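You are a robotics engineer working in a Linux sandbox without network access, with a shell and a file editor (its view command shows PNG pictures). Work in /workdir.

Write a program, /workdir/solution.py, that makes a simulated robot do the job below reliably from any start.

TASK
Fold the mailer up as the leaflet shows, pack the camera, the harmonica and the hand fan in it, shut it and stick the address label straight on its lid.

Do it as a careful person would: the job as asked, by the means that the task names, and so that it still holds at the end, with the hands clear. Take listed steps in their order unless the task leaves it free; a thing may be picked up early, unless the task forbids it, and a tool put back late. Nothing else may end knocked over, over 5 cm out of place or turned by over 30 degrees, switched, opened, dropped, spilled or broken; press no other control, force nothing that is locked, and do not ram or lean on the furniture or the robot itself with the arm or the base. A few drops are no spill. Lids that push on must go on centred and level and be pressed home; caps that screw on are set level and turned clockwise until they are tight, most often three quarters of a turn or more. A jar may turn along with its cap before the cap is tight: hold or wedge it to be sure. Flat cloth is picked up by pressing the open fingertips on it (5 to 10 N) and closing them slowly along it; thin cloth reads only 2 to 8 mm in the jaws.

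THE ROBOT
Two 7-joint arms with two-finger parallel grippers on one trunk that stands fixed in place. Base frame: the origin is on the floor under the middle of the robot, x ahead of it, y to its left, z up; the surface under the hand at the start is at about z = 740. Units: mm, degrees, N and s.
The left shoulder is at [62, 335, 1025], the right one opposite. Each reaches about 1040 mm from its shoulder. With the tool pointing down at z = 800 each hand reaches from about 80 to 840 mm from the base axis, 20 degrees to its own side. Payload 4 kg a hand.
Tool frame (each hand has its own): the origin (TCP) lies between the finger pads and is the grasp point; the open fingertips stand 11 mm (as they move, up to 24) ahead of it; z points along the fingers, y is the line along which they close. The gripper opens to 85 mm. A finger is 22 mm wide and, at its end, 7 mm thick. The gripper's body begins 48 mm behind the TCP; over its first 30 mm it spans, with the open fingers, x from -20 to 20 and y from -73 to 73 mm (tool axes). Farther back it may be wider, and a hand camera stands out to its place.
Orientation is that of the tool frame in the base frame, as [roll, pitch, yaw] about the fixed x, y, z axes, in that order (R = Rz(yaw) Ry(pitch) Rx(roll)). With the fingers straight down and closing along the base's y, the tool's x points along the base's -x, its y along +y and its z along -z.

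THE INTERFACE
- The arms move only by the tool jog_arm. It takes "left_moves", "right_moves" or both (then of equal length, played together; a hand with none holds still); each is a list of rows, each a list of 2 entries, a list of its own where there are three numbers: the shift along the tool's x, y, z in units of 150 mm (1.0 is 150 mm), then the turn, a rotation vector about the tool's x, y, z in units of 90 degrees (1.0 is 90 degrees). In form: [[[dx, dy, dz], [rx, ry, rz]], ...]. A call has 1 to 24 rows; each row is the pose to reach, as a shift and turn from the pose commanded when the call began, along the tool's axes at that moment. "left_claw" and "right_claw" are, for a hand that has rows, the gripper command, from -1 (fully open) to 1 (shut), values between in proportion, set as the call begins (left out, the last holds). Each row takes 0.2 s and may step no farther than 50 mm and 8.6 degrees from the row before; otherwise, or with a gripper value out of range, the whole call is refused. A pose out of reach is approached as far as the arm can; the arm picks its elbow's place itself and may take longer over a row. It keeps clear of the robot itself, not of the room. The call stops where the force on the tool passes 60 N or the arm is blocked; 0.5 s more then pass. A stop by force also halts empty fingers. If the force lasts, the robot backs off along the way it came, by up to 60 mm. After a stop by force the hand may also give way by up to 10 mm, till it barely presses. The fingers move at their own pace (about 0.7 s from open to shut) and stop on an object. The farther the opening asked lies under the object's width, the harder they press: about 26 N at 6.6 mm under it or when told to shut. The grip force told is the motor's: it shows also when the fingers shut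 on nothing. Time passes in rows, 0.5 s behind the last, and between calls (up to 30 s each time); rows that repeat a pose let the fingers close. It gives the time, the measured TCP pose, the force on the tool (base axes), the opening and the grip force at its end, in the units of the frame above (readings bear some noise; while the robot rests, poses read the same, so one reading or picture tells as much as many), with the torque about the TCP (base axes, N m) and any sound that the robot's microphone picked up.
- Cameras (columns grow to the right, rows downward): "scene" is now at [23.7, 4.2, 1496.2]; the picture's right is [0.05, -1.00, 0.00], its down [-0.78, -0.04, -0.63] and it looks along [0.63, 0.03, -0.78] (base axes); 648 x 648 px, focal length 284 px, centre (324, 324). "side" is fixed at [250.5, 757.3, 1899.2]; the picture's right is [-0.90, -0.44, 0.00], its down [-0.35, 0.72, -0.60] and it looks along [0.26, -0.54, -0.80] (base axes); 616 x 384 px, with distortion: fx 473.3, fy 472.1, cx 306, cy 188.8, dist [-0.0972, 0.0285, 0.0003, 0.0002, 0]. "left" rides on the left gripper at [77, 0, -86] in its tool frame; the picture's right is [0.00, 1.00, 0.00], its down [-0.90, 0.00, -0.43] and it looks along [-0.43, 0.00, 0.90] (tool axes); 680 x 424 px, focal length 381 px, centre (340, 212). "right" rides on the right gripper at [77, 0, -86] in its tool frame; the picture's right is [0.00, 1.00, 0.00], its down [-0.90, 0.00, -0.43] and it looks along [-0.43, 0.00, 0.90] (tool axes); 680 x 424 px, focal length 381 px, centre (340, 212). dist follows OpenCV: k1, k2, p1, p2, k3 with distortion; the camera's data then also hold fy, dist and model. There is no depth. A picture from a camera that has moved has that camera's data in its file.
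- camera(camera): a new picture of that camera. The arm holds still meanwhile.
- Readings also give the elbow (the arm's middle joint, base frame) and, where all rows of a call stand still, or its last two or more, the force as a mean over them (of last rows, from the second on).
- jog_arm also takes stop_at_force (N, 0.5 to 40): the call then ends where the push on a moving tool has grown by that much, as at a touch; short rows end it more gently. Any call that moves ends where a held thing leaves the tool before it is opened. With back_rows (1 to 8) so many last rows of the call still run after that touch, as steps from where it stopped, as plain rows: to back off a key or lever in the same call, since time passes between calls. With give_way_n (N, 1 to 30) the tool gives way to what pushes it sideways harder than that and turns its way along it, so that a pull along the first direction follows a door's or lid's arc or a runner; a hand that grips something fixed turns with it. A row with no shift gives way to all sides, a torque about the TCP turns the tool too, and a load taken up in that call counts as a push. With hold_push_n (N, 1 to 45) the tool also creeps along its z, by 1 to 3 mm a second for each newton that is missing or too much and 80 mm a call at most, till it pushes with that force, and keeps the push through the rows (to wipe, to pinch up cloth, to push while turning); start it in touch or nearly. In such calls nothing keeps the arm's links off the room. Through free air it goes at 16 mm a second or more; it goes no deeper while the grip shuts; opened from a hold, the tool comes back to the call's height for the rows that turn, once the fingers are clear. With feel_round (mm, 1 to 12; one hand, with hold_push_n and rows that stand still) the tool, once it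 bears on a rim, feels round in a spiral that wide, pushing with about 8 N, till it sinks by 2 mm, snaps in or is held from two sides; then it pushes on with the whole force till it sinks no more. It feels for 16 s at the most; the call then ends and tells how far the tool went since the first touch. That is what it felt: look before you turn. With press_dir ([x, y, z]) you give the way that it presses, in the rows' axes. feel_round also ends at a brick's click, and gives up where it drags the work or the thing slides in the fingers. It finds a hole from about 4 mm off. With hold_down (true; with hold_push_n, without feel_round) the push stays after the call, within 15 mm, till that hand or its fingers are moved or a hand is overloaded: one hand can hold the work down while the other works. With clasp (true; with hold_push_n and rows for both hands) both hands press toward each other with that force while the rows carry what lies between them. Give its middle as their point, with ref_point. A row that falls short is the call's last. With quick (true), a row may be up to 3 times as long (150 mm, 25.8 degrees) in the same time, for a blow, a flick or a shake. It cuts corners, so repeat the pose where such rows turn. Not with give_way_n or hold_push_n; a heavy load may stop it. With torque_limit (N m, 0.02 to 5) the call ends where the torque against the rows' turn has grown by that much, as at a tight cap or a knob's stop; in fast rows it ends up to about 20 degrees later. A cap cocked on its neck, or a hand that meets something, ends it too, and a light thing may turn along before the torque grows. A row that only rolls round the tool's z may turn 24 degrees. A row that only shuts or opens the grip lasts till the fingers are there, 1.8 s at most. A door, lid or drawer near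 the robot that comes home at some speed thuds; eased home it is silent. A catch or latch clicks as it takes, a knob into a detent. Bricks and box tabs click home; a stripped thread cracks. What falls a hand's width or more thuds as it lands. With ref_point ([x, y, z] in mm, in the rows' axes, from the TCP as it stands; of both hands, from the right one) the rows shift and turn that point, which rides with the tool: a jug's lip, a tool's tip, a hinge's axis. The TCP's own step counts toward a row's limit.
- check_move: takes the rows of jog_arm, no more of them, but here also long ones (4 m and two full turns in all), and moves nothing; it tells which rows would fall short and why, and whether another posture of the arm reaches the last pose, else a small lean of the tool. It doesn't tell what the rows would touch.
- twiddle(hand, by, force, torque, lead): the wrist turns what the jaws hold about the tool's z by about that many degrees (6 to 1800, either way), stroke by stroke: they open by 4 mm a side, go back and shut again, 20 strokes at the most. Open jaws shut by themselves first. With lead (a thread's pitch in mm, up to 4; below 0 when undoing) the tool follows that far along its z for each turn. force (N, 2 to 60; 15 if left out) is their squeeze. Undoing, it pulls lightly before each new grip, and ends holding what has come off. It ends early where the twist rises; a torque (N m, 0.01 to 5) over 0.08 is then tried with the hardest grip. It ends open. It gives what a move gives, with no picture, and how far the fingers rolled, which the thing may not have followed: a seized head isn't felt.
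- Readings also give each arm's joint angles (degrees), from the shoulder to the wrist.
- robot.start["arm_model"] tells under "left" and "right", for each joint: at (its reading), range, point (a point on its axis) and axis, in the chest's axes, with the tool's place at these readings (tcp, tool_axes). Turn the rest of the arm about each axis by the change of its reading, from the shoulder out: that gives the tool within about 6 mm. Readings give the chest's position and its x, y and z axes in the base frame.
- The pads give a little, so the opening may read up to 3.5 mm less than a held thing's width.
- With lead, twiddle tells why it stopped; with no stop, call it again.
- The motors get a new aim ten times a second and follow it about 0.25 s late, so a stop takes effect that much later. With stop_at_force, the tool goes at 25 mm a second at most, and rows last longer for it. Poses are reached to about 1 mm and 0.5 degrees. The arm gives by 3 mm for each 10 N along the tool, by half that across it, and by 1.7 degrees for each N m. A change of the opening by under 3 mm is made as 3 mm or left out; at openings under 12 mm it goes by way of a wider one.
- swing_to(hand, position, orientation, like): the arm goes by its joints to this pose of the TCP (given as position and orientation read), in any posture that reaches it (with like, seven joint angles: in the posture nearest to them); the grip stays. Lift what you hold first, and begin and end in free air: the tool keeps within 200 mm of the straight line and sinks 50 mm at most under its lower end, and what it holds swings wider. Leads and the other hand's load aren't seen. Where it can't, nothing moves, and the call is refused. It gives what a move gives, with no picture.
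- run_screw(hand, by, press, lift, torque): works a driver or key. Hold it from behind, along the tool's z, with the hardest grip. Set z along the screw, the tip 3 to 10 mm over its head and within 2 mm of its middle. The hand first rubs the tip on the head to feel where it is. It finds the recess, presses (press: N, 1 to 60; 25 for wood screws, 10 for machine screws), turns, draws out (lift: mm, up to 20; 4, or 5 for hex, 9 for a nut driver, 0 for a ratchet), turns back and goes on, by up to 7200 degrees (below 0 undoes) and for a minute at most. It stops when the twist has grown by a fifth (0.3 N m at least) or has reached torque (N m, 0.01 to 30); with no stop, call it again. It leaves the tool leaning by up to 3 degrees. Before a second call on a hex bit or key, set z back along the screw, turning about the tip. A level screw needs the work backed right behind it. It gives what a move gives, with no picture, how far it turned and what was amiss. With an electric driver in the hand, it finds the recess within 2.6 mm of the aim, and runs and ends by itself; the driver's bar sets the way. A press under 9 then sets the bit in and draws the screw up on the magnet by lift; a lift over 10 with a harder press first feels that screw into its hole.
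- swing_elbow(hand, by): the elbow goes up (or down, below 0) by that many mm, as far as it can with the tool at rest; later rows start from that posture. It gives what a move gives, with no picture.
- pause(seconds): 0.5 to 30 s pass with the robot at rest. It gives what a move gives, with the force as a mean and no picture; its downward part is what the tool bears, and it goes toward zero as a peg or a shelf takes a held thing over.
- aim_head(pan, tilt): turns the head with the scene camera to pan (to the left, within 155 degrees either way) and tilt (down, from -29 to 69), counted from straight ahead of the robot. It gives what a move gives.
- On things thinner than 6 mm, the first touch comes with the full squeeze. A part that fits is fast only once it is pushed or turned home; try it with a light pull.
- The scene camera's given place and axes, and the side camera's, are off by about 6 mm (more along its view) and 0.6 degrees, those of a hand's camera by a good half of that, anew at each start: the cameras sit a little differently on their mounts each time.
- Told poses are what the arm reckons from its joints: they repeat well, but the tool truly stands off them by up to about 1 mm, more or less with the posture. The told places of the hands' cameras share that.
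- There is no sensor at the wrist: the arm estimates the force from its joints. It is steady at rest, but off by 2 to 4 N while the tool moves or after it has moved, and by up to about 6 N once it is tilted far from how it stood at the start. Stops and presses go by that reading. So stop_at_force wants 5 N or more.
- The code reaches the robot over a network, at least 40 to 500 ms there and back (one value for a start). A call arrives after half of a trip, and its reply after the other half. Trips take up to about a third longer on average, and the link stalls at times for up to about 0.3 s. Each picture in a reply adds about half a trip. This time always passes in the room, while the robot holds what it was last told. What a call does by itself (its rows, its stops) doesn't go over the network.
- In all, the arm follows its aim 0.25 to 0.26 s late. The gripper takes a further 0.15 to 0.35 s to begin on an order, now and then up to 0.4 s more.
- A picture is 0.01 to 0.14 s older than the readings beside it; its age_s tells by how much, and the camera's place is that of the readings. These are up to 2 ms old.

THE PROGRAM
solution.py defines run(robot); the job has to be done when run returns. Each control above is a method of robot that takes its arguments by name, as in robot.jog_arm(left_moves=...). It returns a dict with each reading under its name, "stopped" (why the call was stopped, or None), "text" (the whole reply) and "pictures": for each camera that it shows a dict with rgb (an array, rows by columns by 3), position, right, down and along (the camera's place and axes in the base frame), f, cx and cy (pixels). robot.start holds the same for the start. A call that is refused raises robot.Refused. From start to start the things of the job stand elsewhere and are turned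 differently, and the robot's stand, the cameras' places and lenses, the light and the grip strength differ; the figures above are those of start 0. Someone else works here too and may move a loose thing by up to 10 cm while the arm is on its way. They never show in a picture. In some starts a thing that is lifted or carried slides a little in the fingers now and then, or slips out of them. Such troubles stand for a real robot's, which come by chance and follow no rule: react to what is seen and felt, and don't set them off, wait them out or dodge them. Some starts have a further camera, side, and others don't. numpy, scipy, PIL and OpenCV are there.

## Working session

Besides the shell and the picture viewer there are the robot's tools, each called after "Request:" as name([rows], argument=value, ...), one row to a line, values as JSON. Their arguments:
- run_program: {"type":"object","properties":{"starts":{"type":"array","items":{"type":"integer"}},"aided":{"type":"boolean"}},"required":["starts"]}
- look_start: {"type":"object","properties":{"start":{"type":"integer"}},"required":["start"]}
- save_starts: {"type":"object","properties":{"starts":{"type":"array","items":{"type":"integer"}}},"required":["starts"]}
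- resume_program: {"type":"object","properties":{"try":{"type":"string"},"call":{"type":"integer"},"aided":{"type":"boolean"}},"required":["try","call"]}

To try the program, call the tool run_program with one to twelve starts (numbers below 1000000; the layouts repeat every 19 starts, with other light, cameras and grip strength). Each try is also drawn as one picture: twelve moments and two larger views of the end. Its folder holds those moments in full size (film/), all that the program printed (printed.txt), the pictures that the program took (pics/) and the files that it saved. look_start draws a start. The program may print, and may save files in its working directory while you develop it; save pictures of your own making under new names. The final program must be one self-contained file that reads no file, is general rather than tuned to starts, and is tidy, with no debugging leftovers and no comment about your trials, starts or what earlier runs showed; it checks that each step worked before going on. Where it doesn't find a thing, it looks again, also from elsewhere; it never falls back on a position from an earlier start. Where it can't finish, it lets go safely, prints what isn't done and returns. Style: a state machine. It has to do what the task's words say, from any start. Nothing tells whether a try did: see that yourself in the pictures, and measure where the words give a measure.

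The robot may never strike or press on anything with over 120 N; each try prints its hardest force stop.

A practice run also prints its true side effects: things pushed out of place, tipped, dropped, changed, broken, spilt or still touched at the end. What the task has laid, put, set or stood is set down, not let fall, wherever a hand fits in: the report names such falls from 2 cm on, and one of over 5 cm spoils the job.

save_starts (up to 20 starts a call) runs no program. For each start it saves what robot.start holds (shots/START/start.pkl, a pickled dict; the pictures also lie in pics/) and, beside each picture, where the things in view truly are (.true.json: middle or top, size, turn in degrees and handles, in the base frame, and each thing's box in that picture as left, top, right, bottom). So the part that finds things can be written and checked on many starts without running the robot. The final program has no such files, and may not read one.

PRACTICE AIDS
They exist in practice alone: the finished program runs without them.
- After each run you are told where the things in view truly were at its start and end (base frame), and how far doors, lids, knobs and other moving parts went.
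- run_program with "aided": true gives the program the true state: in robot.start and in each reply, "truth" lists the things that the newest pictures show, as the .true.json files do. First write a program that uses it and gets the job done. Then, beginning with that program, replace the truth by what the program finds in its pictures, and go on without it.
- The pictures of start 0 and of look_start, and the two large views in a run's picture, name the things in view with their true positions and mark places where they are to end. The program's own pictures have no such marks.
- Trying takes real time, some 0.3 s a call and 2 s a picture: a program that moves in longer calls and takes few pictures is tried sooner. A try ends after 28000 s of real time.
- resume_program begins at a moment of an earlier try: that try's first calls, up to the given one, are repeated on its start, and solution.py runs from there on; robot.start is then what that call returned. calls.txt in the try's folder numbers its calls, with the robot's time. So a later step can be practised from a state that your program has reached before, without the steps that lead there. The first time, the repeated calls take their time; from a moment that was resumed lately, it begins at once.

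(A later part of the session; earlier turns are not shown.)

```bash
cd /workdir; ls; wc -l src/*; cat src/a_base.py src/b_arms.py
```

```text
dev
pics
runs
shots
solution.py
src
start0
tools_dump.py
v
  245 src/a_base.py
  137 src/b_arms.py
  272 src/c_eyes.py
  219 src/d_poses.py
  716 src/e_job.py
 1589 total
"""Folds a mailer, packs three things in it, shuts it and labels it. Units are mm, degrees, N and s."""
import math
import re
from collections import Counter
from contextlib import suppress

import cv2
import numpy as np
from scipy.spatial.transform import Rotation

TABLE = 740.0
LEFT, RIGHT = 1, -1
HAND = {LEFT: "left", RIGHT: "right"}
DOWN = np.diag([-1.0, 1.0, -1.0])
UP = np.array([0.0, 0.0, 1.0])
UPPER_ARM, WRIST_TO_TCP = 420.0, 309.5


class Trouble(Exception):
    """A step did not work out."""


class OutOfReach(Trouble):
    """An arm stayed short of its pose."""


# ---------------------------------------------------------------------------------------------------- geometry

def sin(degrees):
    return math.sin(math.radians(degrees))


def cos(degrees):
    return math.cos(math.radians(degrees))


def azimuth(vector):
    return math.degrees(math.atan2(vector[1], vector[0]))


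def wrap(degrees, period=360.0):
    return (degrees + period / 2) % period - period / 2


def turn(vector):
    """Rotation matrix of a rotation vector."""
    return cv2.Rodrigues(np.radians(np.array(vector, float)))[0]


def spin_between(axes, other):
    return Rotation.from_matrix(axes.T @ other).as_rotvec(degrees=True)


def attitude(yaw, lean=0.0, toward=0.0):
    """Fingers down and turned by yaw, then the wrist leant toward an azimuth."""
    return turn([-lean * sin(toward), lean * cos(toward), 0]) @ turn([0, 0, yaw]) @ DOWN


def split_attitude(axes, side):
    """Yaw, within the range of that arm's wrist, and the lean as a rotation vector."""
    back = -axes[:, 2]
    across = math.hypot(back[0], back[1])
    tilt = np.array([-back[1], back[0], 0]) * math.degrees(math.atan2(across, back[2])) / max(across, 1e-9)
    yaw = azimuth((turn(-tilt) @ axes @ DOWN)[:, 0])
    return side * ((side * yaw + 45) % 360 - 45), tilt


def tip_reach(opening):
    """How far the fingertips stand ahead of the TCP."""
    return math.sqrt(57.5 ** 2 - (opening / 2 - 5.7) ** 2) - 33


def backed(pose, distance):
    """A tool pose drawn back along its fingers."""
    return pose[0] - distance * pose[1][:, 2], pose[1]


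def raised(pose, height):
    return pose[0] + height * UP, pose[1]


def cuboid(length, width, low, high):
    return np.array([(a * length / 2, b * width / 2, z) for a in (-1, 1) for b in (-1, 1) for z in (low, high)])


TIP = (0.0, 0.0, tip_reach(0))
# Where a hand's camera sits and the way it looks, in the tool's frame.
LENS, SIGHT = np.array([77.0, 0.0, -86.0]), np.array([-0.43, 0.0, 0.9])


def apart(thing, other, period=360):
    """How far two places lie apart, with a degree counting as a millimetre."""
    return math.hypot(thing["x"] - other["x"], thing["y"] - other["y"], wrap(thing["yaw"] - other["yaw"], period))


class Frame:
    """Axes on the table: u ahead, v to the left (to the right when mirrored), z up."""

    def __init__(self, x, y, yaw, side=LEFT):
        self.origin = np.array([x, y, TABLE])
        self.yaw = yaw
        self.side = side
        self.axes = turn([0, 0, yaw])

    @classmethod
    def of(cls, thing, side=LEFT):
        return cls(thing["x"], thing["y"], thing["yaw"], side)

    def mirrored(self, side):
        return Frame(self.origin[0], self.origin[1], self.yaw, side)

    def way(self, vectors):
        return (np.asarray(vectors, float) * [1, self.side, 1]) @ self.axes.T

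    def place(self, points):
        return self.origin + self.way(points)

    def local(self, points):
        return (np.asarray(points) - self.origin) @ self.axes * [1, self.side, 1]

    def pose(self, point, yaw=0.0, lean=0.0, toward=0.0, ref=TIP):
        """The tool pose that puts the tool's point ref on the given point."""
        axes = self.axes @ attitude(self.side * yaw, lean, self.side * toward)
        return self.place(point) - axes @ [ref[0], self.side * ref[1], ref[2]], axes

    def pinch(self, tip, to_wrist, to_camera):
        """The tool pose with the shut fingertips at a point, given the ways to the wrist and to the camera."""
        z, x = -self.way(to_wrist), self.way(to_camera)
        return self.place(tip) - TIP[2] * z, np.column_stack([x, np.cross(z, x), z])

    def touch(self, spot, yaw, lean=0.0, toward=0.0, gap=0.0):
        """The tool pose in which the shut fingertips touch a face, given as a point and its normal."""
        point, normal = spot
        across = np.abs(normal @ attitude(yaw, lean, toward))[:2] @ [11.0, 7.3]
        return self.pose(point + normal * (across + gap), yaw, lean, toward)

    def swung(self, pose, point, vector):
        """A tool pose turned about a point, by a rotation vector in these axes."""
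        spin, pivot = turn(self.side * self.way(vector)), self.place(point)
        return pivot + spin @ (pose[0] - pivot), spin @ pose[1]


ROOM = Frame(0, 0, 0)


def carried(pose, place, goal):
    """A tool pose that goes along as a thing moves from one place to another."""
    place, goal = Frame.of(place), Frame.of(goal)
    return goal.place(place.local(pose[0])), goal.axes @ place.axes.T @ pose[1]


# ---------------------------------------------------------------------------------------------------- the things
# The mailer's frame lies in the middle of its base, with u toward the lid. Paired panels are given for the left side.

CARD = 3.0
# Each panel's parent, the sheet axis (0 is u, 1 is v) that crosses its crease, and the crease's place on that axis.
CREASES = {
    "front": ("base", 0, -64.0), "back": ("base", 0, 64.0), "lid": ("back", 0, 133.0), "flap": ("lid", 0, 257.3),
    "front_ear": ("front", 1, 100.0), "back_ear": ("back", 1, 100.0), "wing": ("lid", 1, 92.4),
    "outer": ("base", 1, 103.2), "top": ("outer", 1, 172.3), "inner": ("top", 1, 179.2),
}
OUTLINES = {
    "base": [(-64, 103.2), (64, 103.2)],
    "front": [(-132, 100), (-64, 100)],
    "back": [(64, 100), (133, 100)],
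    "lid": [(133, 92.4), (257.3, 92.4)],
    "flap": [(257.3, 87.5), (300, 87.5), (310, 84.8), (317.3, 77.5), (320, 67.5)],
    "front_ear": [(-67, 100), (-131, 100), (-128.5, 136), (-115, 160.3), (-67, 160.3)],
    "back_ear": [(67, 100), (131, 100), (128.5, 136), (115, 160.3), (67, 160.3)],
    "wing": [(135, 92.4), (137, 101), (142, 113), (149, 122.5), (160, 133.5), (188.5, 152.4), (230, 152.4), (251, 92.4)],
    "outer": [(-66, 103.2), (66, 103.2), (66, 172.3), (-66, 172.3)],
    "top": [(-60, 172.3), (60, 172.3), (60, 179.2), (-60, 179.2)],
    "inner": [(-60, 179.2), (60, 179.2), (60, 246), (-60, 246)],
}
PAIRED = [panel for panel, crease in CREASES.items() if crease[1] == 1]
# A crease's angle is kept under its panel's name, or under (name, side) where the panel is paired.
FOLDS = [panel for panel in CREASES if panel not in PAIRED] + [(panel, side) for panel in PAIRED for side in HAND]

# The ways that each item can lie. It stands out against the table from its foot up (the camera's sides mirror the
# table), and its taper is the share by which it widens from its middle to its end.
ITEMS = {
    "camera": [{"length": 90, "width": 53, "foot": 14, "height": 15, "taper": 0.0}],
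    "harmonica": [{"length": 100, "width": 28, "foot": 0, "height": 19, "taper": 0.0},
                  {"length": 100, "width": 19, "foot": 0, "height": 28, "taper": 0.0}],
    "hand fan": [{"length": 160, "width": 20, "foot": 0, "height": 17, "taper": 0.33},
                 {"length": 160, "width": 20, "foot": 0, "height": 17, "taper": -0.33}],
}
LABEL = (90, 100)
FEEDER_TOP = 75.0
LID_TOP = 72.0


def folded(panel, points, angles):
    """Where points of the flat sheet get to when the creases are bent by these angles."""
    points = np.array(points, float)
    while panel != "base":
        parent, axis, place = CREASES[panel]
        bend = angles.get(panel, 0.0) * np.sign(place)
        pivot = np.eye(3)[axis] * place + UP * CARD / 2
        points = (points - pivot) @ turn([bend, 0, 0] if axis else [0, -bend, 0]).T + pivot
        panel = parent
    return points


def outside(panel, u, v, **angles):
    """A point on a panel's outer face, and the normal there."""
    point, behind = folded(panel, [(u, v, 0.0), (u, v, 1.0)], angles)
    return point, point - behind


def mailer_shape(mailer):
    """The corners of each panel, in the base frame."""
    parts = []
    for panel, outline in OUTLINES.items():
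        across = (1,) if panel in PAIRED else (1, -1)
        corners = [(u, sign * v, z) for u, v in outline for sign in across for z in (0, CARD)]
        for side in HAND if panel in PAIRED else [LEFT]:
            angles = {name: mailer[(name, side) if name in PAIRED else name] for name in CREASES}
            parts.append(Frame.of(mailer, side).place(folded(panel, corners, angles)))
    return parts


def block_shape(length, width, low, high):
    return lambda thing: [Frame.of(thing).place(cuboid(length, width, low, high))]


def item_shape(item):
    corners = cuboid(item["length"], item["width"], item["foot"], item["height"])
    corners[:, 1] *= 1 + item["taper"] * np.sign(corners[:, 0])
    return [Frame.of(item).place(corners)]


def label_shape(label):
    """The label on the lid; of one that is still held, the far part that lies flat."""
    return [Frame.of(label).place(cuboid(label["flat"], LABEL[1], LID_TOP, LID_TOP) + [(LABEL[0] - label["flat"]) / 2, 0, 0])]


def finger_shape(hand, opening):
    """Roughly, the two fingers of a tool pose."""
    tip, inner = tip_reach(opening), opening / 2
    slices = ((tip + 3, 14, inner - 2, inner + 11), (tip - 36, 16, inner - 4, inner + 26), (-50, 23, 0, 78))
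    return [hand[0] + np.array([(a * x, b * y, z) for z, x, *ys in pair for y in ys for a in (-1, 1)]) @ hand[1].T
            for b in (-1, 1) for pair in (slices[:2], slices[1:])]


# ---------------------------------------------------------------------------------------------------- moving

EASY_JOINTS = [-60.0, 40.0, -85.0, 88.0, 30.0, 85.0, 135.0]


class Arms:
    """Moves the two hands, named by their side, through poses (position, axes) in the base frame."""

    def __init__(self, robot):
        self.robot = robot
        self.reading = robot.start
        self.aim = {side: self.pose(side) for side in HAND}
        self.clicks = 0

    def read(self, side, what):
        return np.array(self.reading[f"{HAND[side]}_{what}"], float)

    def pose(self, side):
        axes = Rotation.from_euler("xyz", self.read(side, "orientation"), degrees=True).as_matrix()
        return self.read(side, "position"), axes

    def force(self, side):
        return self.read(side, "contact_force")

    def opening(self, side):
        return float(self.read(side, "grip_width"))

    def call(self, control, **arguments):
        try:
            reply = getattr(self.robot, control)(**arguments)
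        except self.robot.Refused as refusal:
            self.aim = {side: self.pose(side) for side in HAND}
            raise Trouble(f"{control} was refused: {refusal}") from refusal
        self.reading = {**self.reading, **reply}
        self.clicks += " ".join(re.findall(r"heard:.*", reply["text"])).count("click")
        return reply

    def steps(self, side, way, step, swing):
        poses = []
        start, axes = self.aim[side]
        for goal, goal_axes in way:
            spin = spin_between(axes, goal_axes)
            count = max(1, math.ceil(max(np.linalg.norm(goal - start) / step, np.linalg.norm(spin) / swing) - 1e-6))
            poses += [(start + (goal - start) * i / count, axes @ turn(spin * i / count)) for i in range(1, count + 1)]
            start, axes = goal, goal_axes
        return poses

    def rows(self, side, poses):
        start, axes = self.aim[side]
        return [[((p - start) @ axes / 150).tolist(), (spin_between(axes, r) / 90).tolist()] for p, r in poses]

    def move(self, ways, grips=None, step=45.0, swing=8.4, carrying=False, **options):
        """Plays each hand's poses, together, and tells whether a touch that was asked for ended them early."""
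        grips = dict(grips or {})
        ways = {side: ways.get(side) or [self.aim[side]] for side in {*ways, *grips}}
        setbacks = 0
        while ways:
            if setbacks > 3:
                raise OutOfReach("a hand could not reach its pose")
            paths = {side: self.steps(side, way, step, swing) for side, way in ways.items()}
            length = min(24, max(map(len, paths.values())))
            order = {HAND[side] + "_moves": self.rows(side, (path + path[-1:] * length)[:length])
                     for side, path in paths.items()}
            order.update({HAND[side] + "_claw": max(-1.0, 1 - width / 42.5) for side, width in grips.items()})
            grips = {}
            stopped = self.call("jog_arm", **order, **options)["stopped"]
            if stopped:
                ways = {side: [aim] for side, aim in self.aim.items()}
                self.aim = {side: self.pose(side) for side in HAND}
                if "left the tool" in stopped and not carrying:
                    row = int(re.search(r"row (\d+)", stopped + " row 1").group(1))
                    ways.update({side: path[row - 1:] or path[-1:] for side, path in paths.items()})
                    setbacks += 1
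                    continue
                if "stop_at_force" in options and "left the tool" not in stopped:
                    return True
                raise Trouble(stopped)
            self.aim.update({side: path[:length][-1] for side, path in paths.items()})
            short = [side for side in paths if self.fell_short(side)]
            self.aim.update({side: self.pose(side) for side in short})
            setbacks += bool(short)
            ways = {side: path[length:] or path[-1:] for side, path in paths.items() if path[length:] or side in short}
        return False

    def fell_short(self, side):
        (position, axes), (aim, aim_axes) = self.pose(side), self.aim[side]
        load = np.linalg.norm(self.force(side))
        twist = np.linalg.norm(spin_between(axes, aim_axes))
        return np.linalg.norm(position - aim) > 5 + 0.8 * load or twist > 3 + 0.15 * load

    def go(self, side, *poses, grip=None, **options):
        return self.move({side: list(poses)}, {} if grip is None else {side: grip}, **options)

    def grip(self, side, width):
        self.go(side, grip=width)
        return self.opening(side)

    def back_off(self, side, distance, **options):
        self.go(side, backed(self.aim[side], distance), **options)

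    def lift(self, side, height, **options):
        self.go(side, raised(self.aim[side], height), **options)

    def route(self, side, goal, height):
        """Up to a height over the table, across while turning, and down to the goal."""
        start, axes = self.aim[side]
        a, b = (np.array([p[0], p[1], max(p[2], TABLE + height)]) for p in (start, goal[0]))
        (yaw_a, tilt_a), (yaw_b, tilt_b) = split_attitude(axes, side), split_attitude(goal[1], side)
        spin = math.hypot(yaw_b - yaw_a, np.linalg.norm(tilt_b - tilt_a))
        count = max(1, math.ceil(max(np.linalg.norm(b - a) / 44, spin / 8)))
        way = [(a + (b - a) * k, turn(tilt_a + (tilt_b - tilt_a) * k) @ attitude(yaw_a + (yaw_b - yaw_a) * k))
               for k in np.linspace(0, 1, count + 1)]
        return way + [goal]

    def travel(self, goals, height, grips=None, **options):
        self.move({side: self.route(side, goal, height) for side, goal in goals.items()}, grips, **options)

    def swing(self, side, pose):
        """Goes to a pose by the joints, into the posture that leaves the wrist the most room."""
        angles = Rotation.from_matrix(pose[1]).as_euler("xyz", degrees=True)
        self.call("swing_to", hand=HAND[side], position=pose[0].tolist(), orientation=angles.tolist(), like=EASY_JOINTS)
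        self.aim[side] = self.pose(side)

    def unwind(self, side, pose):
        """Goes up and toward a pose in free air as far as the arm's posture allows, and swings into it from there."""
        with suppress(OutOfReach):
            self.travel({side: pose}, 300)
        self.swing(side, pose)

    def wound_up(self, side):
        """Whether an arm whose hand points down and ahead has its shoulder or wrist turned the long way round."""
        return min(self.read(side, "joint angles")[[1, 5, 6]]) < 0

    def wait(self, seconds):
        self.call("pause", seconds=seconds)
```

```bash
cd /workdir; cat src/c_eyes.py
```

```text
# ---------------------------------------------------------------------------------------------------- seeing

CAMERAS = ("scene", "left", "right")
# The map of the table that pictures are laid on: the size of a cell, the first cell's place, and cells along x and y.
CELL, MAP_CORNER, MAP_SIZE = 4.0, np.array([100.0, -760.0]), (250, 380)


def ramp(values, low, high):
    return np.clip((values - low) / (high - low), 0, 1).astype(np.float32)


def sample(layer, pixels):
    """A layer's values at an array of pixels; nothing (NaN) outside of it."""
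    pixels = pixels.astype(np.float32)
    return cv2.remap(layer, pixels[..., 0], pixels[..., 1], cv2.INTER_LINEAR, borderValue=math.nan)


def cover(shape, parts):
    """The mask that convex parts cover, each given by its corners in pixels."""
    mask = np.zeros(shape, np.float32)
    for corners in parts:
        cv2.fillConvexPoly(mask, cv2.convexHull(np.rint(np.clip(corners, -9e3, 9e3) * 16).astype(np.int32)), 1, shift=4)
    return mask


def map_cells(points):
    """The places of points on the map, as column and row."""
    return ((points[..., :2] - MAP_CORNER) / CELL)[..., ::-1]


def map_points(height):
    rows, columns = np.indices(MAP_SIZE)
    return np.dstack([MAP_CORNER[0] + CELL * rows, MAP_CORNER[1] + CELL * columns, np.full(MAP_SIZE, TABLE + height)])


def best_match(evidence, shape, yaws, rim):
    """The score and place of a shape that covers the most evidence on the map, with the least of it round about."""
    best = (-math.inf, None)
    half = int((np.linalg.norm(np.vstack(shape({"x": 0, "y": 0, "yaw": 0}))[:, :2], axis=1).max() + rim) / CELL) + 2
    padded = cv2.copyMakeBorder(np.nan_to_num(evidence), *[half] * 4, cv2.BORDER_CONSTANT, value=0)
    for yaw in yaws:
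        inner = cover((2 * half + 1,) * 2, [part[:, 1::-1] / CELL + half for part in shape({"x": 0, "y": 0, "yaw": yaw})])
        ring = cv2.dilate(inner, cv2.getStructuringElement(cv2.MORPH_ELLIPSE, (2 * int(rim / CELL) + 1,) * 2)) - inner
        scores = cv2.matchTemplate(padded, inner / inner.sum() - ring / ring.sum(), cv2.TM_CCORR) / 2
        _, score, _, (column, row) = cv2.minMaxLoc(scores)
        if score > best[0]:
            best = score, {"x": MAP_CORNER[0] + CELL * row, "y": MAP_CORNER[1] + CELL * column, "yaw": float(yaw)}
    return best


class View:
    """A picture, sorted by colour into layers from 0 to 1."""

    def __init__(self, camera, picture):
        self.camera = camera
        self.position = np.array(picture["position"], float)
        self.axes = np.column_stack([picture[name] for name in ("right", "down", "along")])
        self.focal, self.centre = picture["f"], np.array([picture["cx"], picture["cy"]]) - 0.5
        rgb = cv2.GaussianBlur(np.asarray(picture["rgb"], np.float32), (0, 0), 0.7) + 4
        green, blue = np.log(rgb[..., 1] / rgb[..., 0]), np.log(rgb[..., 2] / rgb[..., 1])
        teal = (green > 0.14) & (np.abs(blue) < 0.22)
        tint = (np.median(green[teal]), np.median(blue[teal])) if teal.mean() > 0.02 else (0.27, -0.06)
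        green, blue = green - tint[0], blue - tint[1]
        self.size, self.brightness = green.shape, rgb[..., 1]
        self.table = ramp(green, -0.27, -0.03) * ramp(blue, 0.35, 0.2)
        self.card = ramp(green, -0.28, -0.38) * ramp(blue, -0.08, -0.18)
        self.white = ramp(green, -0.08, -0.2) * ramp(blue, -0.2, -0.08) * ramp(rgb.min(axis=2), 70, 130)
        self.other = 1 - self.table
        # For each kind of thing, a layer that falls across its rim and one that confirms it just within.
        self.rims = {"card": (ramp(green, 0, -0.44), self.card),
                     "item": (self.other, self.other),
                     "label": (self.white, self.white),
                     "label on card": (1 - self.card, 1 - self.card)}

    def over_table(self):
        """The pixels that have the table top for their background."""
        lit = np.uint8((self.table > 0.9) & (self.brightness > 0.6 * np.median(self.brightness[self.table > 0.9])))
        return cover(self.size, [np.argwhere(cv2.erode(lit, np.ones((9, 9))))[:, ::-1]])

    def hide(self, mask):
        """Keeps the masked pixels from being taken for an item."""
        self.other[mask > 0] = math.nan

    def project(self, points, mounts):
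        error = np.array([mounts[self.camera, k] for k in range(6)])
        seen = ((points - self.position) @ self.axes - error[:3]) @ turn(error[3:])
        return self.centre + self.focal * seen[..., :2] / np.maximum(seen[..., 2:], 1.0)

    def rim_points(self, parts):
        """Points along the outline of convex parts in pixels: weights on the parts' corners, and outward normals."""
        pixels, weights, normals, start = np.vstack(parts), [], [], 0
        for corners in parts:
            hull = start + cv2.convexHull(corners.astype(np.float32), returnPoints=False)[:, 0]
            start += len(corners)
            for a, b in zip(hull, np.roll(hull, -1)):
                along = pixels[b] - pixels[a]
                count = min(60, int(np.linalg.norm(along) / 4))
                for share in (np.arange(count) + 0.5) / max(count, 1):
                    weights.append(np.zeros(len(pixels)))
                    weights[-1][[a, b]] = 1 - share, share
                    normals.append(np.array([along[1], -along[0]]) / np.linalg.norm(along))
        weights, normals = np.reshape(weights, (-1, len(pixels))), np.reshape(normals, (-1, 2))
        if not len(weights):
            return weights, normals
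        beyond = (weights @ pixels)[:, None] + normals[:, None] * [[2.0], [4.5]]
        free = sample(cover(self.size, parts), beyond).max(axis=1) < 0.5
        return weights[free], normals[free]

    def rim_gaps(self, kind, points, normals, reach):
        """How many pixels outside of each point a rim of that kind is seen; NaN where there is none."""
        offsets = np.arange(-int(reach) - 4, int(reach) + 5.0)
        falling, within = (sample(layer, points[:, None] + normals[:, None] * offsets[:, None]) for layer in self.rims[kind])
        falling, within = (np.lib.stride_tricks.sliding_window_view(p, 9, axis=1) for p in (falling, within))
        high, low = falling[..., 1:3].mean(axis=2), falling[..., 6:8].mean(axis=2)
        usable = (high - low > 0.55) & (low < 0.25) & (within[..., :3].max(axis=2) > 0.6)
        merit = np.where(usable, falling[..., 3] - falling[..., 5] - 0.4 * np.abs(offsets[4:-4]) / reach, -9)
        pick = np.arange(len(points)), merit.argmax(axis=1)
        shares = np.clip((falling[pick][:, 2:7] - low[pick][:, None]) / np.maximum(high - low, 0.1)[pick][:, None], 0, 1)
        return np.where(usable[pick], offsets[4:-4][pick[1]] + shares.sum(axis=1) - 2.5, math.nan)


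class Eyes:
    """Takes pictures and fits shapes to them. A thing is a dict of the values that its shape depends on."""

    def __init__(self, arms):
        self.arms = arms
        self.mounts = {(camera, k): 0.0 for camera in CAMERAS for k in range(6)}

    def view(self, camera):
        view = View(camera, self.arms.call("camera", camera=camera)["pictures"][camera])
        for side in HAND:
            if HAND[side] == camera:
                view.hide(self.silhouette(view, finger_shape(self.arms.pose(side), self.arms.opening(side))))
        return view

    def silhouette(self, view, parts):
        return cover(view.size, [view.project(part, self.mounts) for part in parts])

    def on_map(self, view, layer, height):
        return sample(layer, view.project(map_points(height), self.mounts))

    def fit(self, views, kind, shape, thing, spreads, reaches=(14, 9, 6, 4, 3, 3)):
        """Adjusts the values named in spreads till the shape's outline lies on the rims in the views.

        Gives the thing and the share of its outline that was found. The cameras' mounts may be among the values."""
        values, names = {**self.mounts, **thing}, list(spreads)
        first = np.array([values[name] for name in names], float)
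        prior = np.diag([spreads[name] ** -2.0 for name in names])
        now, found = first.copy(), 0.0
        for reach in reaches:
            values.update(zip(names, now))
            parts = shape(values)
            trials = [{**values, name: values[name] + 0.05} for name in names]
            moved = [np.vstack(parts if name in self.mounts else shape(trial)) for name, trial in zip(names, trials)]
            matrix, vector, hits = prior.copy(), prior @ (first - now), [0.0]
            for view in views:
                projected = [view.project(part, values) for part in parts]
                weights, normals = view.rim_points(projected)
                if not len(weights):
                    continue
                pixels = np.vstack(projected)
                scale = view.focal / np.linalg.norm(np.vstack(parts).mean(axis=0) - view.position)
                gaps = view.rim_gaps(kind, weights @ pixels, normals, reach * scale + 1)
                seen, noise = np.isfinite(gaps), math.hypot(0.5, scale)
                slopes = np.array([(weights @ (view.project(corners, trial) - pixels) * normals).sum(axis=1) / 0.05
                                   for corners, trial in zip(moved, trials)])[:, seen]
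                trust = 1 / (1 + (gaps[seen] / (noise * reach / 3)) ** 2) / noise ** 2
                matrix += slopes * trust @ slopes.T
                vector += slopes * trust @ gaps[seen]
                hits += list(np.abs(gaps) < 2 * noise)
            now += np.linalg.solve(matrix, vector)
            found = float(np.mean(hits))
        values.update(zip(names, now))
        self.mounts = {name: values[name] for name in self.mounts}
        return {name: values[name] for name in thing}, found

    def find_blank(self, view):
        """The flat mailer, or None."""
        flat = dict.fromkeys(FOLDS, 0.0)
        evidence = self.on_map(view, 2 * view.card - 1, 0)
        score, place = best_match(evidence, lambda thing: mailer_shape({**flat, **thing}), range(-180, 180, 4), 24)
        if score < 0.5:
            return None
        return self.fit([view], "card", mailer_shape, {**flat, **place}, {"x": 10, "y": 10, "yaw": 4})[0]

    def bare_table(self, view, parts):
        """The cells of the map where the table is bare, or would be without these parts."""
        table = np.nan_to_num(self.on_map(view, view.table, 0)) > 0.5
        top = cover(MAP_SIZE, [np.argwhere(cv2.erode(np.uint8(table), np.ones((5, 5))))[:, ::-1]]) > 0
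        hidden = self.on_map(view, cv2.dilate(self.silhouette(view, parts), np.ones((7, 7))), 0) > 0
        return table | hidden & top

    def find_label(self, view):
        """The label on its feeder, or None. All of it is white but for its print and a band along its far edge."""
        white = np.nan_to_num(self.on_map(view, view.white, FEEDER_TOP))
        evidence = 2 * cv2.morphologyEx(white, cv2.MORPH_CLOSE, np.ones((7, 7))) - 1
        plain = cuboid(LABEL[0] - 20, LABEL[1], 0, 0) - [10, 0, 0]
        score, place = best_match(evidence, lambda thing: [Frame.of(thing).place(plain)], range(-75, 76, 3), 20)
        if score < 0.7:
            return None
        shape = block_shape(*LABEL, FEEDER_TOP, FEEDER_TOP)
        return self.fit([view], "label", shape, place, {"x": 8, "y": 8, "yaw": 4}, (8, 6, 4, 3, 3))[0]

    def likeness(self, view, item):
        """Up to 1: how well the item covers something that has bare table at its sides and beyond its ends."""
        length, width = item["length"], item["width"]
        sizes = ((length + 10, width + 14), (length + 32, width / 2), (length, width + 36))
        blocks = [item_shape(item)] + [block_shape(*size, 0, item["height"])(item) for size in sizes]
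        body, margin, ends, sides = (self.silhouette(view, block) > 0 for block in blocks)
        parts = [np.nan_to_num(view.other[mask], nan=0.2) for mask in (body, ends & ~margin, sides & ~margin)]
        return float(np.dot([part.sum() / max(1, len(part)) for part in parts], [1, -1, -1]))

    def match_item(self, view, name, rough):
        """The likeness and the place of the item that fits best at a rough place and is in full view."""
        matches = [(0.0, None)]
        for size in ITEMS[name]:
            item = self.fit([view], "item", item_shape, {**rough, **size}, {"x": 8, "y": 8, "yaw": 6}, (10, 6, 4, 3, 3))[0]
            corners = view.project(item_shape({**item, "length": item["length"] + 32})[0], self.mounts)
            if corners.min() >= 0 and np.all(corners < view.size[::-1]):
                matches.append((self.likeness(view, item), item))
        return max(matches, key=lambda match: match[0])

    def find_item(self, view, name, expected=None):
        """An item lying on the table, or None. Less evidence will do at the place where it is expected."""
        if expected:
            likeness, item = self.match_item(view, name, expected)
            if likeness > 0.6 and apart(item, expected, 180) < 15:
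                return item
        length, width, foot, height, _ = ITEMS[name][0].values()
        evidence = np.nan_to_num(self.on_map(view, 2 * view.other - 1, (foot + height) / 2))
        matches = [(0.76, None)]
        for _ in range(4):
            score, rough = best_match(evidence, block_shape(length + 6, width + 6, 0, 0), range(-90, 90, 6), 14)
            if score < 0.35:
                break
            matches.append(self.match_item(view, name, rough))
            evidence *= 1 - cover(MAP_SIZE, [map_cells(block_shape(length + 20, width + 20, 0, 0)(rough)[0])])
        return max(matches, key=lambda match: match[0])[1]

    def calibrate(self, views, mailer):
        """Finds how the cameras sit on their mounts, from views of the flat mailer, and gives its true place."""
        spreads = {name: 4.0 if name[1] < 3 else 0.4 for name in self.mounts}
        spreads.update({name: 1.7 * spread for name, spread in spreads.items() if name[0] == "scene"})
        spreads.update(x=30, y=30, yaw=5)
        return self.fit(views, "card", mailer_shape, mailer, spreads, (30, 24, 18, 12, 8, 5, 4, 3, 3))

    def follow(self, views, mailer, worked):
        """The mailer's place and angles now. The creases that were worked are searched over their whole range."""
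        evidence = [(view.card - view.table) * view.over_table() for view in views]
        areas = [(np.linalg.norm(Frame.of(mailer).origin - view.position) / view.focal) ** 2 for view in views]

        def merit(trial):
            parts = mailer_shape(trial)
            seen = sum(area * (layer * self.silhouette(view, parts)).sum()
                       for view, layer, area in zip(views, evidence, areas))
            return seen / len(views) - 4 * sum(abs(trial[name] - mailer[name]) for name in worked)

        best = mailer
        for size in (16, 8, 4):
            for name in worked:
                angles = [best[name], *range(-60 if name in ("lid", "flap") else 0, 125, 8)]
                best = max(({**best, name: angle} for angle in angles), key=merit)
            for _ in range(8):
                steps = [("x", size), ("y", size), ("yaw", size / 2)]
                trials = [best] + [{**best, name: best[name] + sign * step} for name, step in steps for sign in (-1, 1)]
                best = max(trials, key=merit)
                if best is trials[0]:
                    break
        spreads = {"x": 10, "y": 10, "yaw": 5, **{name: 3 if name in worked else 0.7 for name in FOLDS}}
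        return self.fit(views, "card", mailer_shape, best, spreads)
```

```bash
cd /workdir; cat src/d_poses.py
```

```text
# ---------------------------------------------------------------------------------------------------- poses
# Each takes the mailer's frame, mirrored for the right hand.

def pinch_front(box, v, angle, depth=27, lean=0):
    """Fingers on both faces of the front wall, which stands at an angle."""
    return box.swung(box.pose((-64, v, 69 - depth), 90, lean, 90), (-64, v, CARD / 2), (0, angle - 90, 0))


def under_front(box, angle, radius, lean, opening=38, up=0, height=0):
    """The open hand's near finger against the front wall's underside, so far up from its tip."""
    point = outside("front", -64 - radius, 35, front=angle)[0]
    return box.pose(point + height * UP, 90, lean, 180, (0, opening / 2, tip_reach(opening) - up))


def behind_lid(box, angle, v=99):
    """Fingertips under the lid's wing, with the back wall at an angle."""
    radius, lean, toward = (np.interp(angle, [17, 40, 60, 90, 112, 140], row) for row in (
        [130, 130, 126, 120, 120, 120], [74, 76, 72, 60, 52, 40], [90, 82, 72, 65, 60, 60]))
    return box.touch(outside("back", 64 + radius, v, back=angle), 90, lean, toward)


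def behind_front(box, angle, radius=57):
    spot = outside("front", -64 - radius, 35, front=angle)
    return box.touch(spot, 270, np.interp(angle, [70, 150], [20, 15]), 180)


def behind_front_ear(box, angle):
    spot = outside("front_ear", -102, 144, front=90, front_ear=angle)
    return box.touch(spot, 0, np.interp(angle, [-50, 60], [0, 15]), 90)


def behind_back_ear(box, wall, angle, gap=0):
    """Fingertips behind the ear of the back wall, which stands at an angle and gives way a little."""
    spot = outside("back_ear", 100, 144, back=wall - np.interp(angle, [0, 40], [0, 6]), back_ear=angle)
    return box.touch(spot, 0, 55, np.interp(angle, [60, 150], [88, 112]), gap)


def behind_side(box, angle, yaw=90):
    """Fingertips behind the three panels of a side wall, which stand in line at an angle."""
    spot = outside("inner", -20 * angle / 90, 225, outer=angle)
    return box.touch(spot, yaw, np.interp(angle, [35, 55, 90], [56, 58, 30]), np.interp(angle, [40, 90], [90, 105]))


def pinch_lid(box, depth=26, **angles):
    """Fingers on both faces of the lid's upper corner."""
    way = np.array([cos(55), sin(55), 0])
    tip = np.array([254, 90, CARD / 2]) - depth * way
    tip, wrist, camera = folded("lid", [tip, tip + way, tip + [way[1], -way[0], 0]], angles)
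    return box.pinch(tip, wrist - tip, camera - tip)


def pinch_flap(box, lid, flap=0, depth=28):
    """Fingers on both faces of the tuck flap, with the back wall upright."""
    way = np.array([cos(25), sin(25), 0])
    tip = np.array([320 - depth, 35, CARD / 2])
    angles = {"back": 90, "lid": lid, "flap": flap}
    tip, wrist, camera = folded("flap", [tip, tip + way, tip + [way[1], -way[0], 0]], angles)
    return box.pinch(tip, wrist - tip, camera - tip)


def pinch_tab(frame, point, slope, slant):
    """Fingers on both faces of the label's near edge, which slopes up toward the robot.

    At a slant of 90 they lie along that edge, from the left; at 180 they come straight at it."""
    to_tab, to_left = np.array([-cos(slope), 0, sin(slope)]), np.array([0.0, 1.0, 0.0])
    return frame.pinch(point, sin(slant) * to_left - cos(slant) * to_tab, sin(slant) * to_tab + cos(slant) * to_left)


def wrist_of(pose):
    return backed(pose, WRIST_TO_TCP)[0]


def shoulder_of(side):
    return np.array([62.0, 335.0 * side, 1025.0])


def arm_span(side, pose):
    return np.linalg.norm(wrist_of(pose) - shoulder_of(side))


def over(side, point, yaw, ref):
    """The tool's point ref at a point on the table, with the fingers leaning as little as the arm's reach asks for."""
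    toward = azimuth(shoulder_of(side) - ROOM.place(point))

    def awkward(lean):
        pose = ROOM.pose(point, yaw, lean, toward, ref)
        span, from_raised_elbow = arm_span(side, pose), arm_span(side, raised(pose, -UPPER_ARM))
        return max(0, span - 700) + max(0, 265 - span) + max(0, 385 - from_raised_elbow) + 0.1 * abs(lean)
    return ROOM.pose(point, yaw, min(range(-24, 45, 2), key=awkward), toward, ref)


def watching(side, point, yaw, distance):
    """That hand's camera looking straight at a point."""
    return over(side, point, yaw, LENS + distance * SIGHT)


def aside(side):
    """Where a hand is clear of the table and of the head's view."""
    return ROOM.mirrored(side).pose((440, 470, 300), 25)


def gripping_yaw(item):
    return wrap(item["yaw"] + 85, 180) - 85


def gripping(item):
    """The right hand's pose with its fingertips at both sides of an item, just off the table."""
    pose = over(RIGHT, (item["x"], item["y"], 50), gripping_yaw(item), (0, 0, tip_reach(item["width"])))
    return raised(pose, 3 - 50 + np.abs(pose[1][2, :2]) @ [11, item["width"] / 2 + 7])


def peeling_angles(feeder):
    """The slant of the fingers on the label, and the steepest slope to lift it at, that suit the left arm."""
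    def cramped(angles):
        slant, steepest = angles
        poses = pinch_tab(feeder, (-37, 24, FEEDER_TOP), 0, slant), pinch_tab(feeder, (2, 24, FEEDER_TOP + 115), steepest, slant)
        spans = [arm_span(LEFT, pose) for pose in poses]
        bend = math.degrees(math.acos((wrist_of(poses[0]) - shoulder_of(LEFT)) @ poses[0][1][:, 2] / spans[0]))
        hooked = bend + 0.11 * spans[0] - 195
        return max(0, max(spans) - 700) + max(0, 300 - min(spans)) + max(0, hooked) + 0.1 * (slant - steepest)
    return min(((slant, steepest) for slant in range(100, 150, 4) for steepest in range(60, 91, 5)), key=cramped)


# ---------------------------------------------------------------------------------------------------- planning

# Where the left hand goes lower than the feeder's top while the box is folded, in the mailer's frame.
LOW_HAND = [(-122, 135), (-49, 272), (-13, 300), (0, 307), (132, 298), (147, 205), (119, 130)]
# Where the right hand goes lower than an item's top.
LOWEST_HAND = [(150, -165), (150, -235), (226, -235), (226, -165)]


def along_outline(corners, spacing=20):
    corners = np.array(corners, float)[:, :2]
    ends = zip(corners, np.roll(corners, -1, axis=0))
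    return np.pad(np.vstack([np.linspace(a, b, 2 + int(math.dist(a, b) / spacing)) for a, b in ends]), ((0, 0), (0, 1)))


def room_map(free):
    """How far each cell of the map lies inside the free area; negative outside of it."""
    within, without = (cv2.distanceTransform(np.uint8(mask), cv2.DIST_L2, 5) for mask in (free, ~free))
    return CELL * (within - without)


def room_by(thing, length, width, points, shift=0):
    """How far points keep from a thing's footprint, whose middle may lie ahead of the thing's place."""
    gaps = np.abs(Frame.of(thing).local(points)[:, :2] - [shift, 0]) - [length / 2, width / 2]
    return np.min(np.linalg.norm(np.maximum(gaps, 0), axis=1) + np.minimum(gaps.max(axis=1), 0))


def room_by_feeder(label, points):
    return room_by(label, 140, 120, points, shift=27)


def sheet_points():
    """Points round the panels that stay on the table while the mailer is slid by its front wall."""
    half = np.vstack([along_outline(OUTLINES[panel]) for panel in ("flap", "wing", "back_ear", "outer", "inner")])
    return np.vstack([half, half * [1, -1, 1]])


def sliding_way(mailer, spot):
    return [{name: mailer[name] + share * (spot[name] - mailer[name]) for name in spot} for share in np.linspace(1, 0.1, 7)]


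def in_the_way(items, mailer, spot):
    """The names of the items that the mailer would meet on its way to a spot, or the hand that lifts its lid there."""
    sheet = sheet_points()
    swept = np.vstack([Frame.of(place).place(sheet) for place in sliding_way(mailer, spot)])
    swept = np.vstack([swept, Frame.of(spot).place(along_outline(LOWEST_HAND))])
    return [name for name, item in items.items() if room_by(item, item["length"], item["width"], swept) < 6]


def choose_spot(bare, mailer, label, items):
    """The place to fold the mailer on: room for the sheet and its way there, and both wrists within reach."""
    table_room, sheet, low_hand = room_map(bare), sheet_points(), along_outline(LOW_HAND)
    left, right = ROOM, ROOM.mirrored(RIGHT)
    poses = [(LEFT, pinch_front(left, 35, 132)), (LEFT, pinch_front(left, 35, 68)), (RIGHT, behind_front(right, 50, 62)),
             (RIGHT, backed(behind_lid(right, 17), 85)), (RIGHT, behind_lid(right, 48, 200)), (RIGHT, behind_lid(right, 142)),
             (RIGHT, pinch_lid(right, -25, back=60)), (RIGHT, pinch_lid(right, back=90, lid=-41))]
    poses += [(box.side, behind_back_ear(box, 65, angle)) for box in (left, right) for angle in (0, 150)]
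    poses += [(box.side, behind_front_ear(box, angle)) for box in (left, right) for angle in (-60, 0)]
    wrists, shoulders = ROOM.local([wrist_of(pose) for _, pose in poses]), [shoulder_of(side) for side, _ in poses]

    def room(place):
        return np.nan_to_num(sample(table_room, map_cells(Frame.of(place).place(sheet))[None])).min()

    def cost(spot):
        spans = np.linalg.norm(Frame.of(spot).place(wrists) - shoulders, axis=1)
        total = 2 * max(0, spans.max() - 710) + 2 * max(0, 265 - spans.min()) + 3 * max(0, 14 - room(spot))
        total += 2 * max(0, 14 - room_by_feeder(label, Frame.of(spot).place(low_hand)))
        return total + 0.06 * math.hypot(spot["x"] - 455, spot["y"]) + 0.4 * abs(spot["yaw"])

    def way_cost(spot):
        squeeze = min(6, room(mailer)) - min(map(room, sliding_way(mailer, spot)))
        return 3 * max(0, squeeze) + 7 * len(in_the_way(items, mailer, spot))

    spots = [{"x": float(x), "y": float(y), "yaw": float(yaw)}
             for x in range(390, 521, 6) for y in range(-170, 71, 10) for yaw in range(-30, 16, 5)]
    return min(sorted(spots, key=cost)[:400], key=lambda spot: cost(spot) + way_cost(spot))


def free_place(bare, mailer, spot, items, name):
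    """The nearest place for an item that is clear of the other items and of the mailer's way."""
    parts = [part for place in [mailer, *sliding_way(mailer, spot)] for part in mailer_shape({**mailer, **place})]
    parts += [item_shape(item)[0] for other, item in items.items() if other != name]
    parts += [Frame.of(spot).place(along_outline(LOWEST_HAND))]
    room = room_map(bare & (cover(MAP_SIZE, [map_cells(part) for part in parts]) == 0))
    points = map_points(0)[..., :2]
    costs = np.linalg.norm(points - [items[name]["x"], items[name]["y"]], axis=2)
    costs += 20 * np.maximum(0, items[name]["length"] / 2 + 35 - room) + 20 * np.maximum(0, points[..., 0] - 700)
    return points[np.unravel_index(costs.argmin(), MAP_SIZE)]


def closing_spot(spot, label):
    """The place to pack and shut the box on: straight ahead of the robot, as far as the feeder allows."""
    outline = along_outline(cuboid(180, 216, 0, 0)[[0, 2, 6, 4]])
    spots = [{"x": max(462.0, spot["x"] - 15), "y": float(y), "yaw": 0.0} for y in range(10, -61, -10)]
    return next((spot for spot in spots if room_by_feeder(label, Frame.of(spot).place(outline)) > 25), spots[-1])
```

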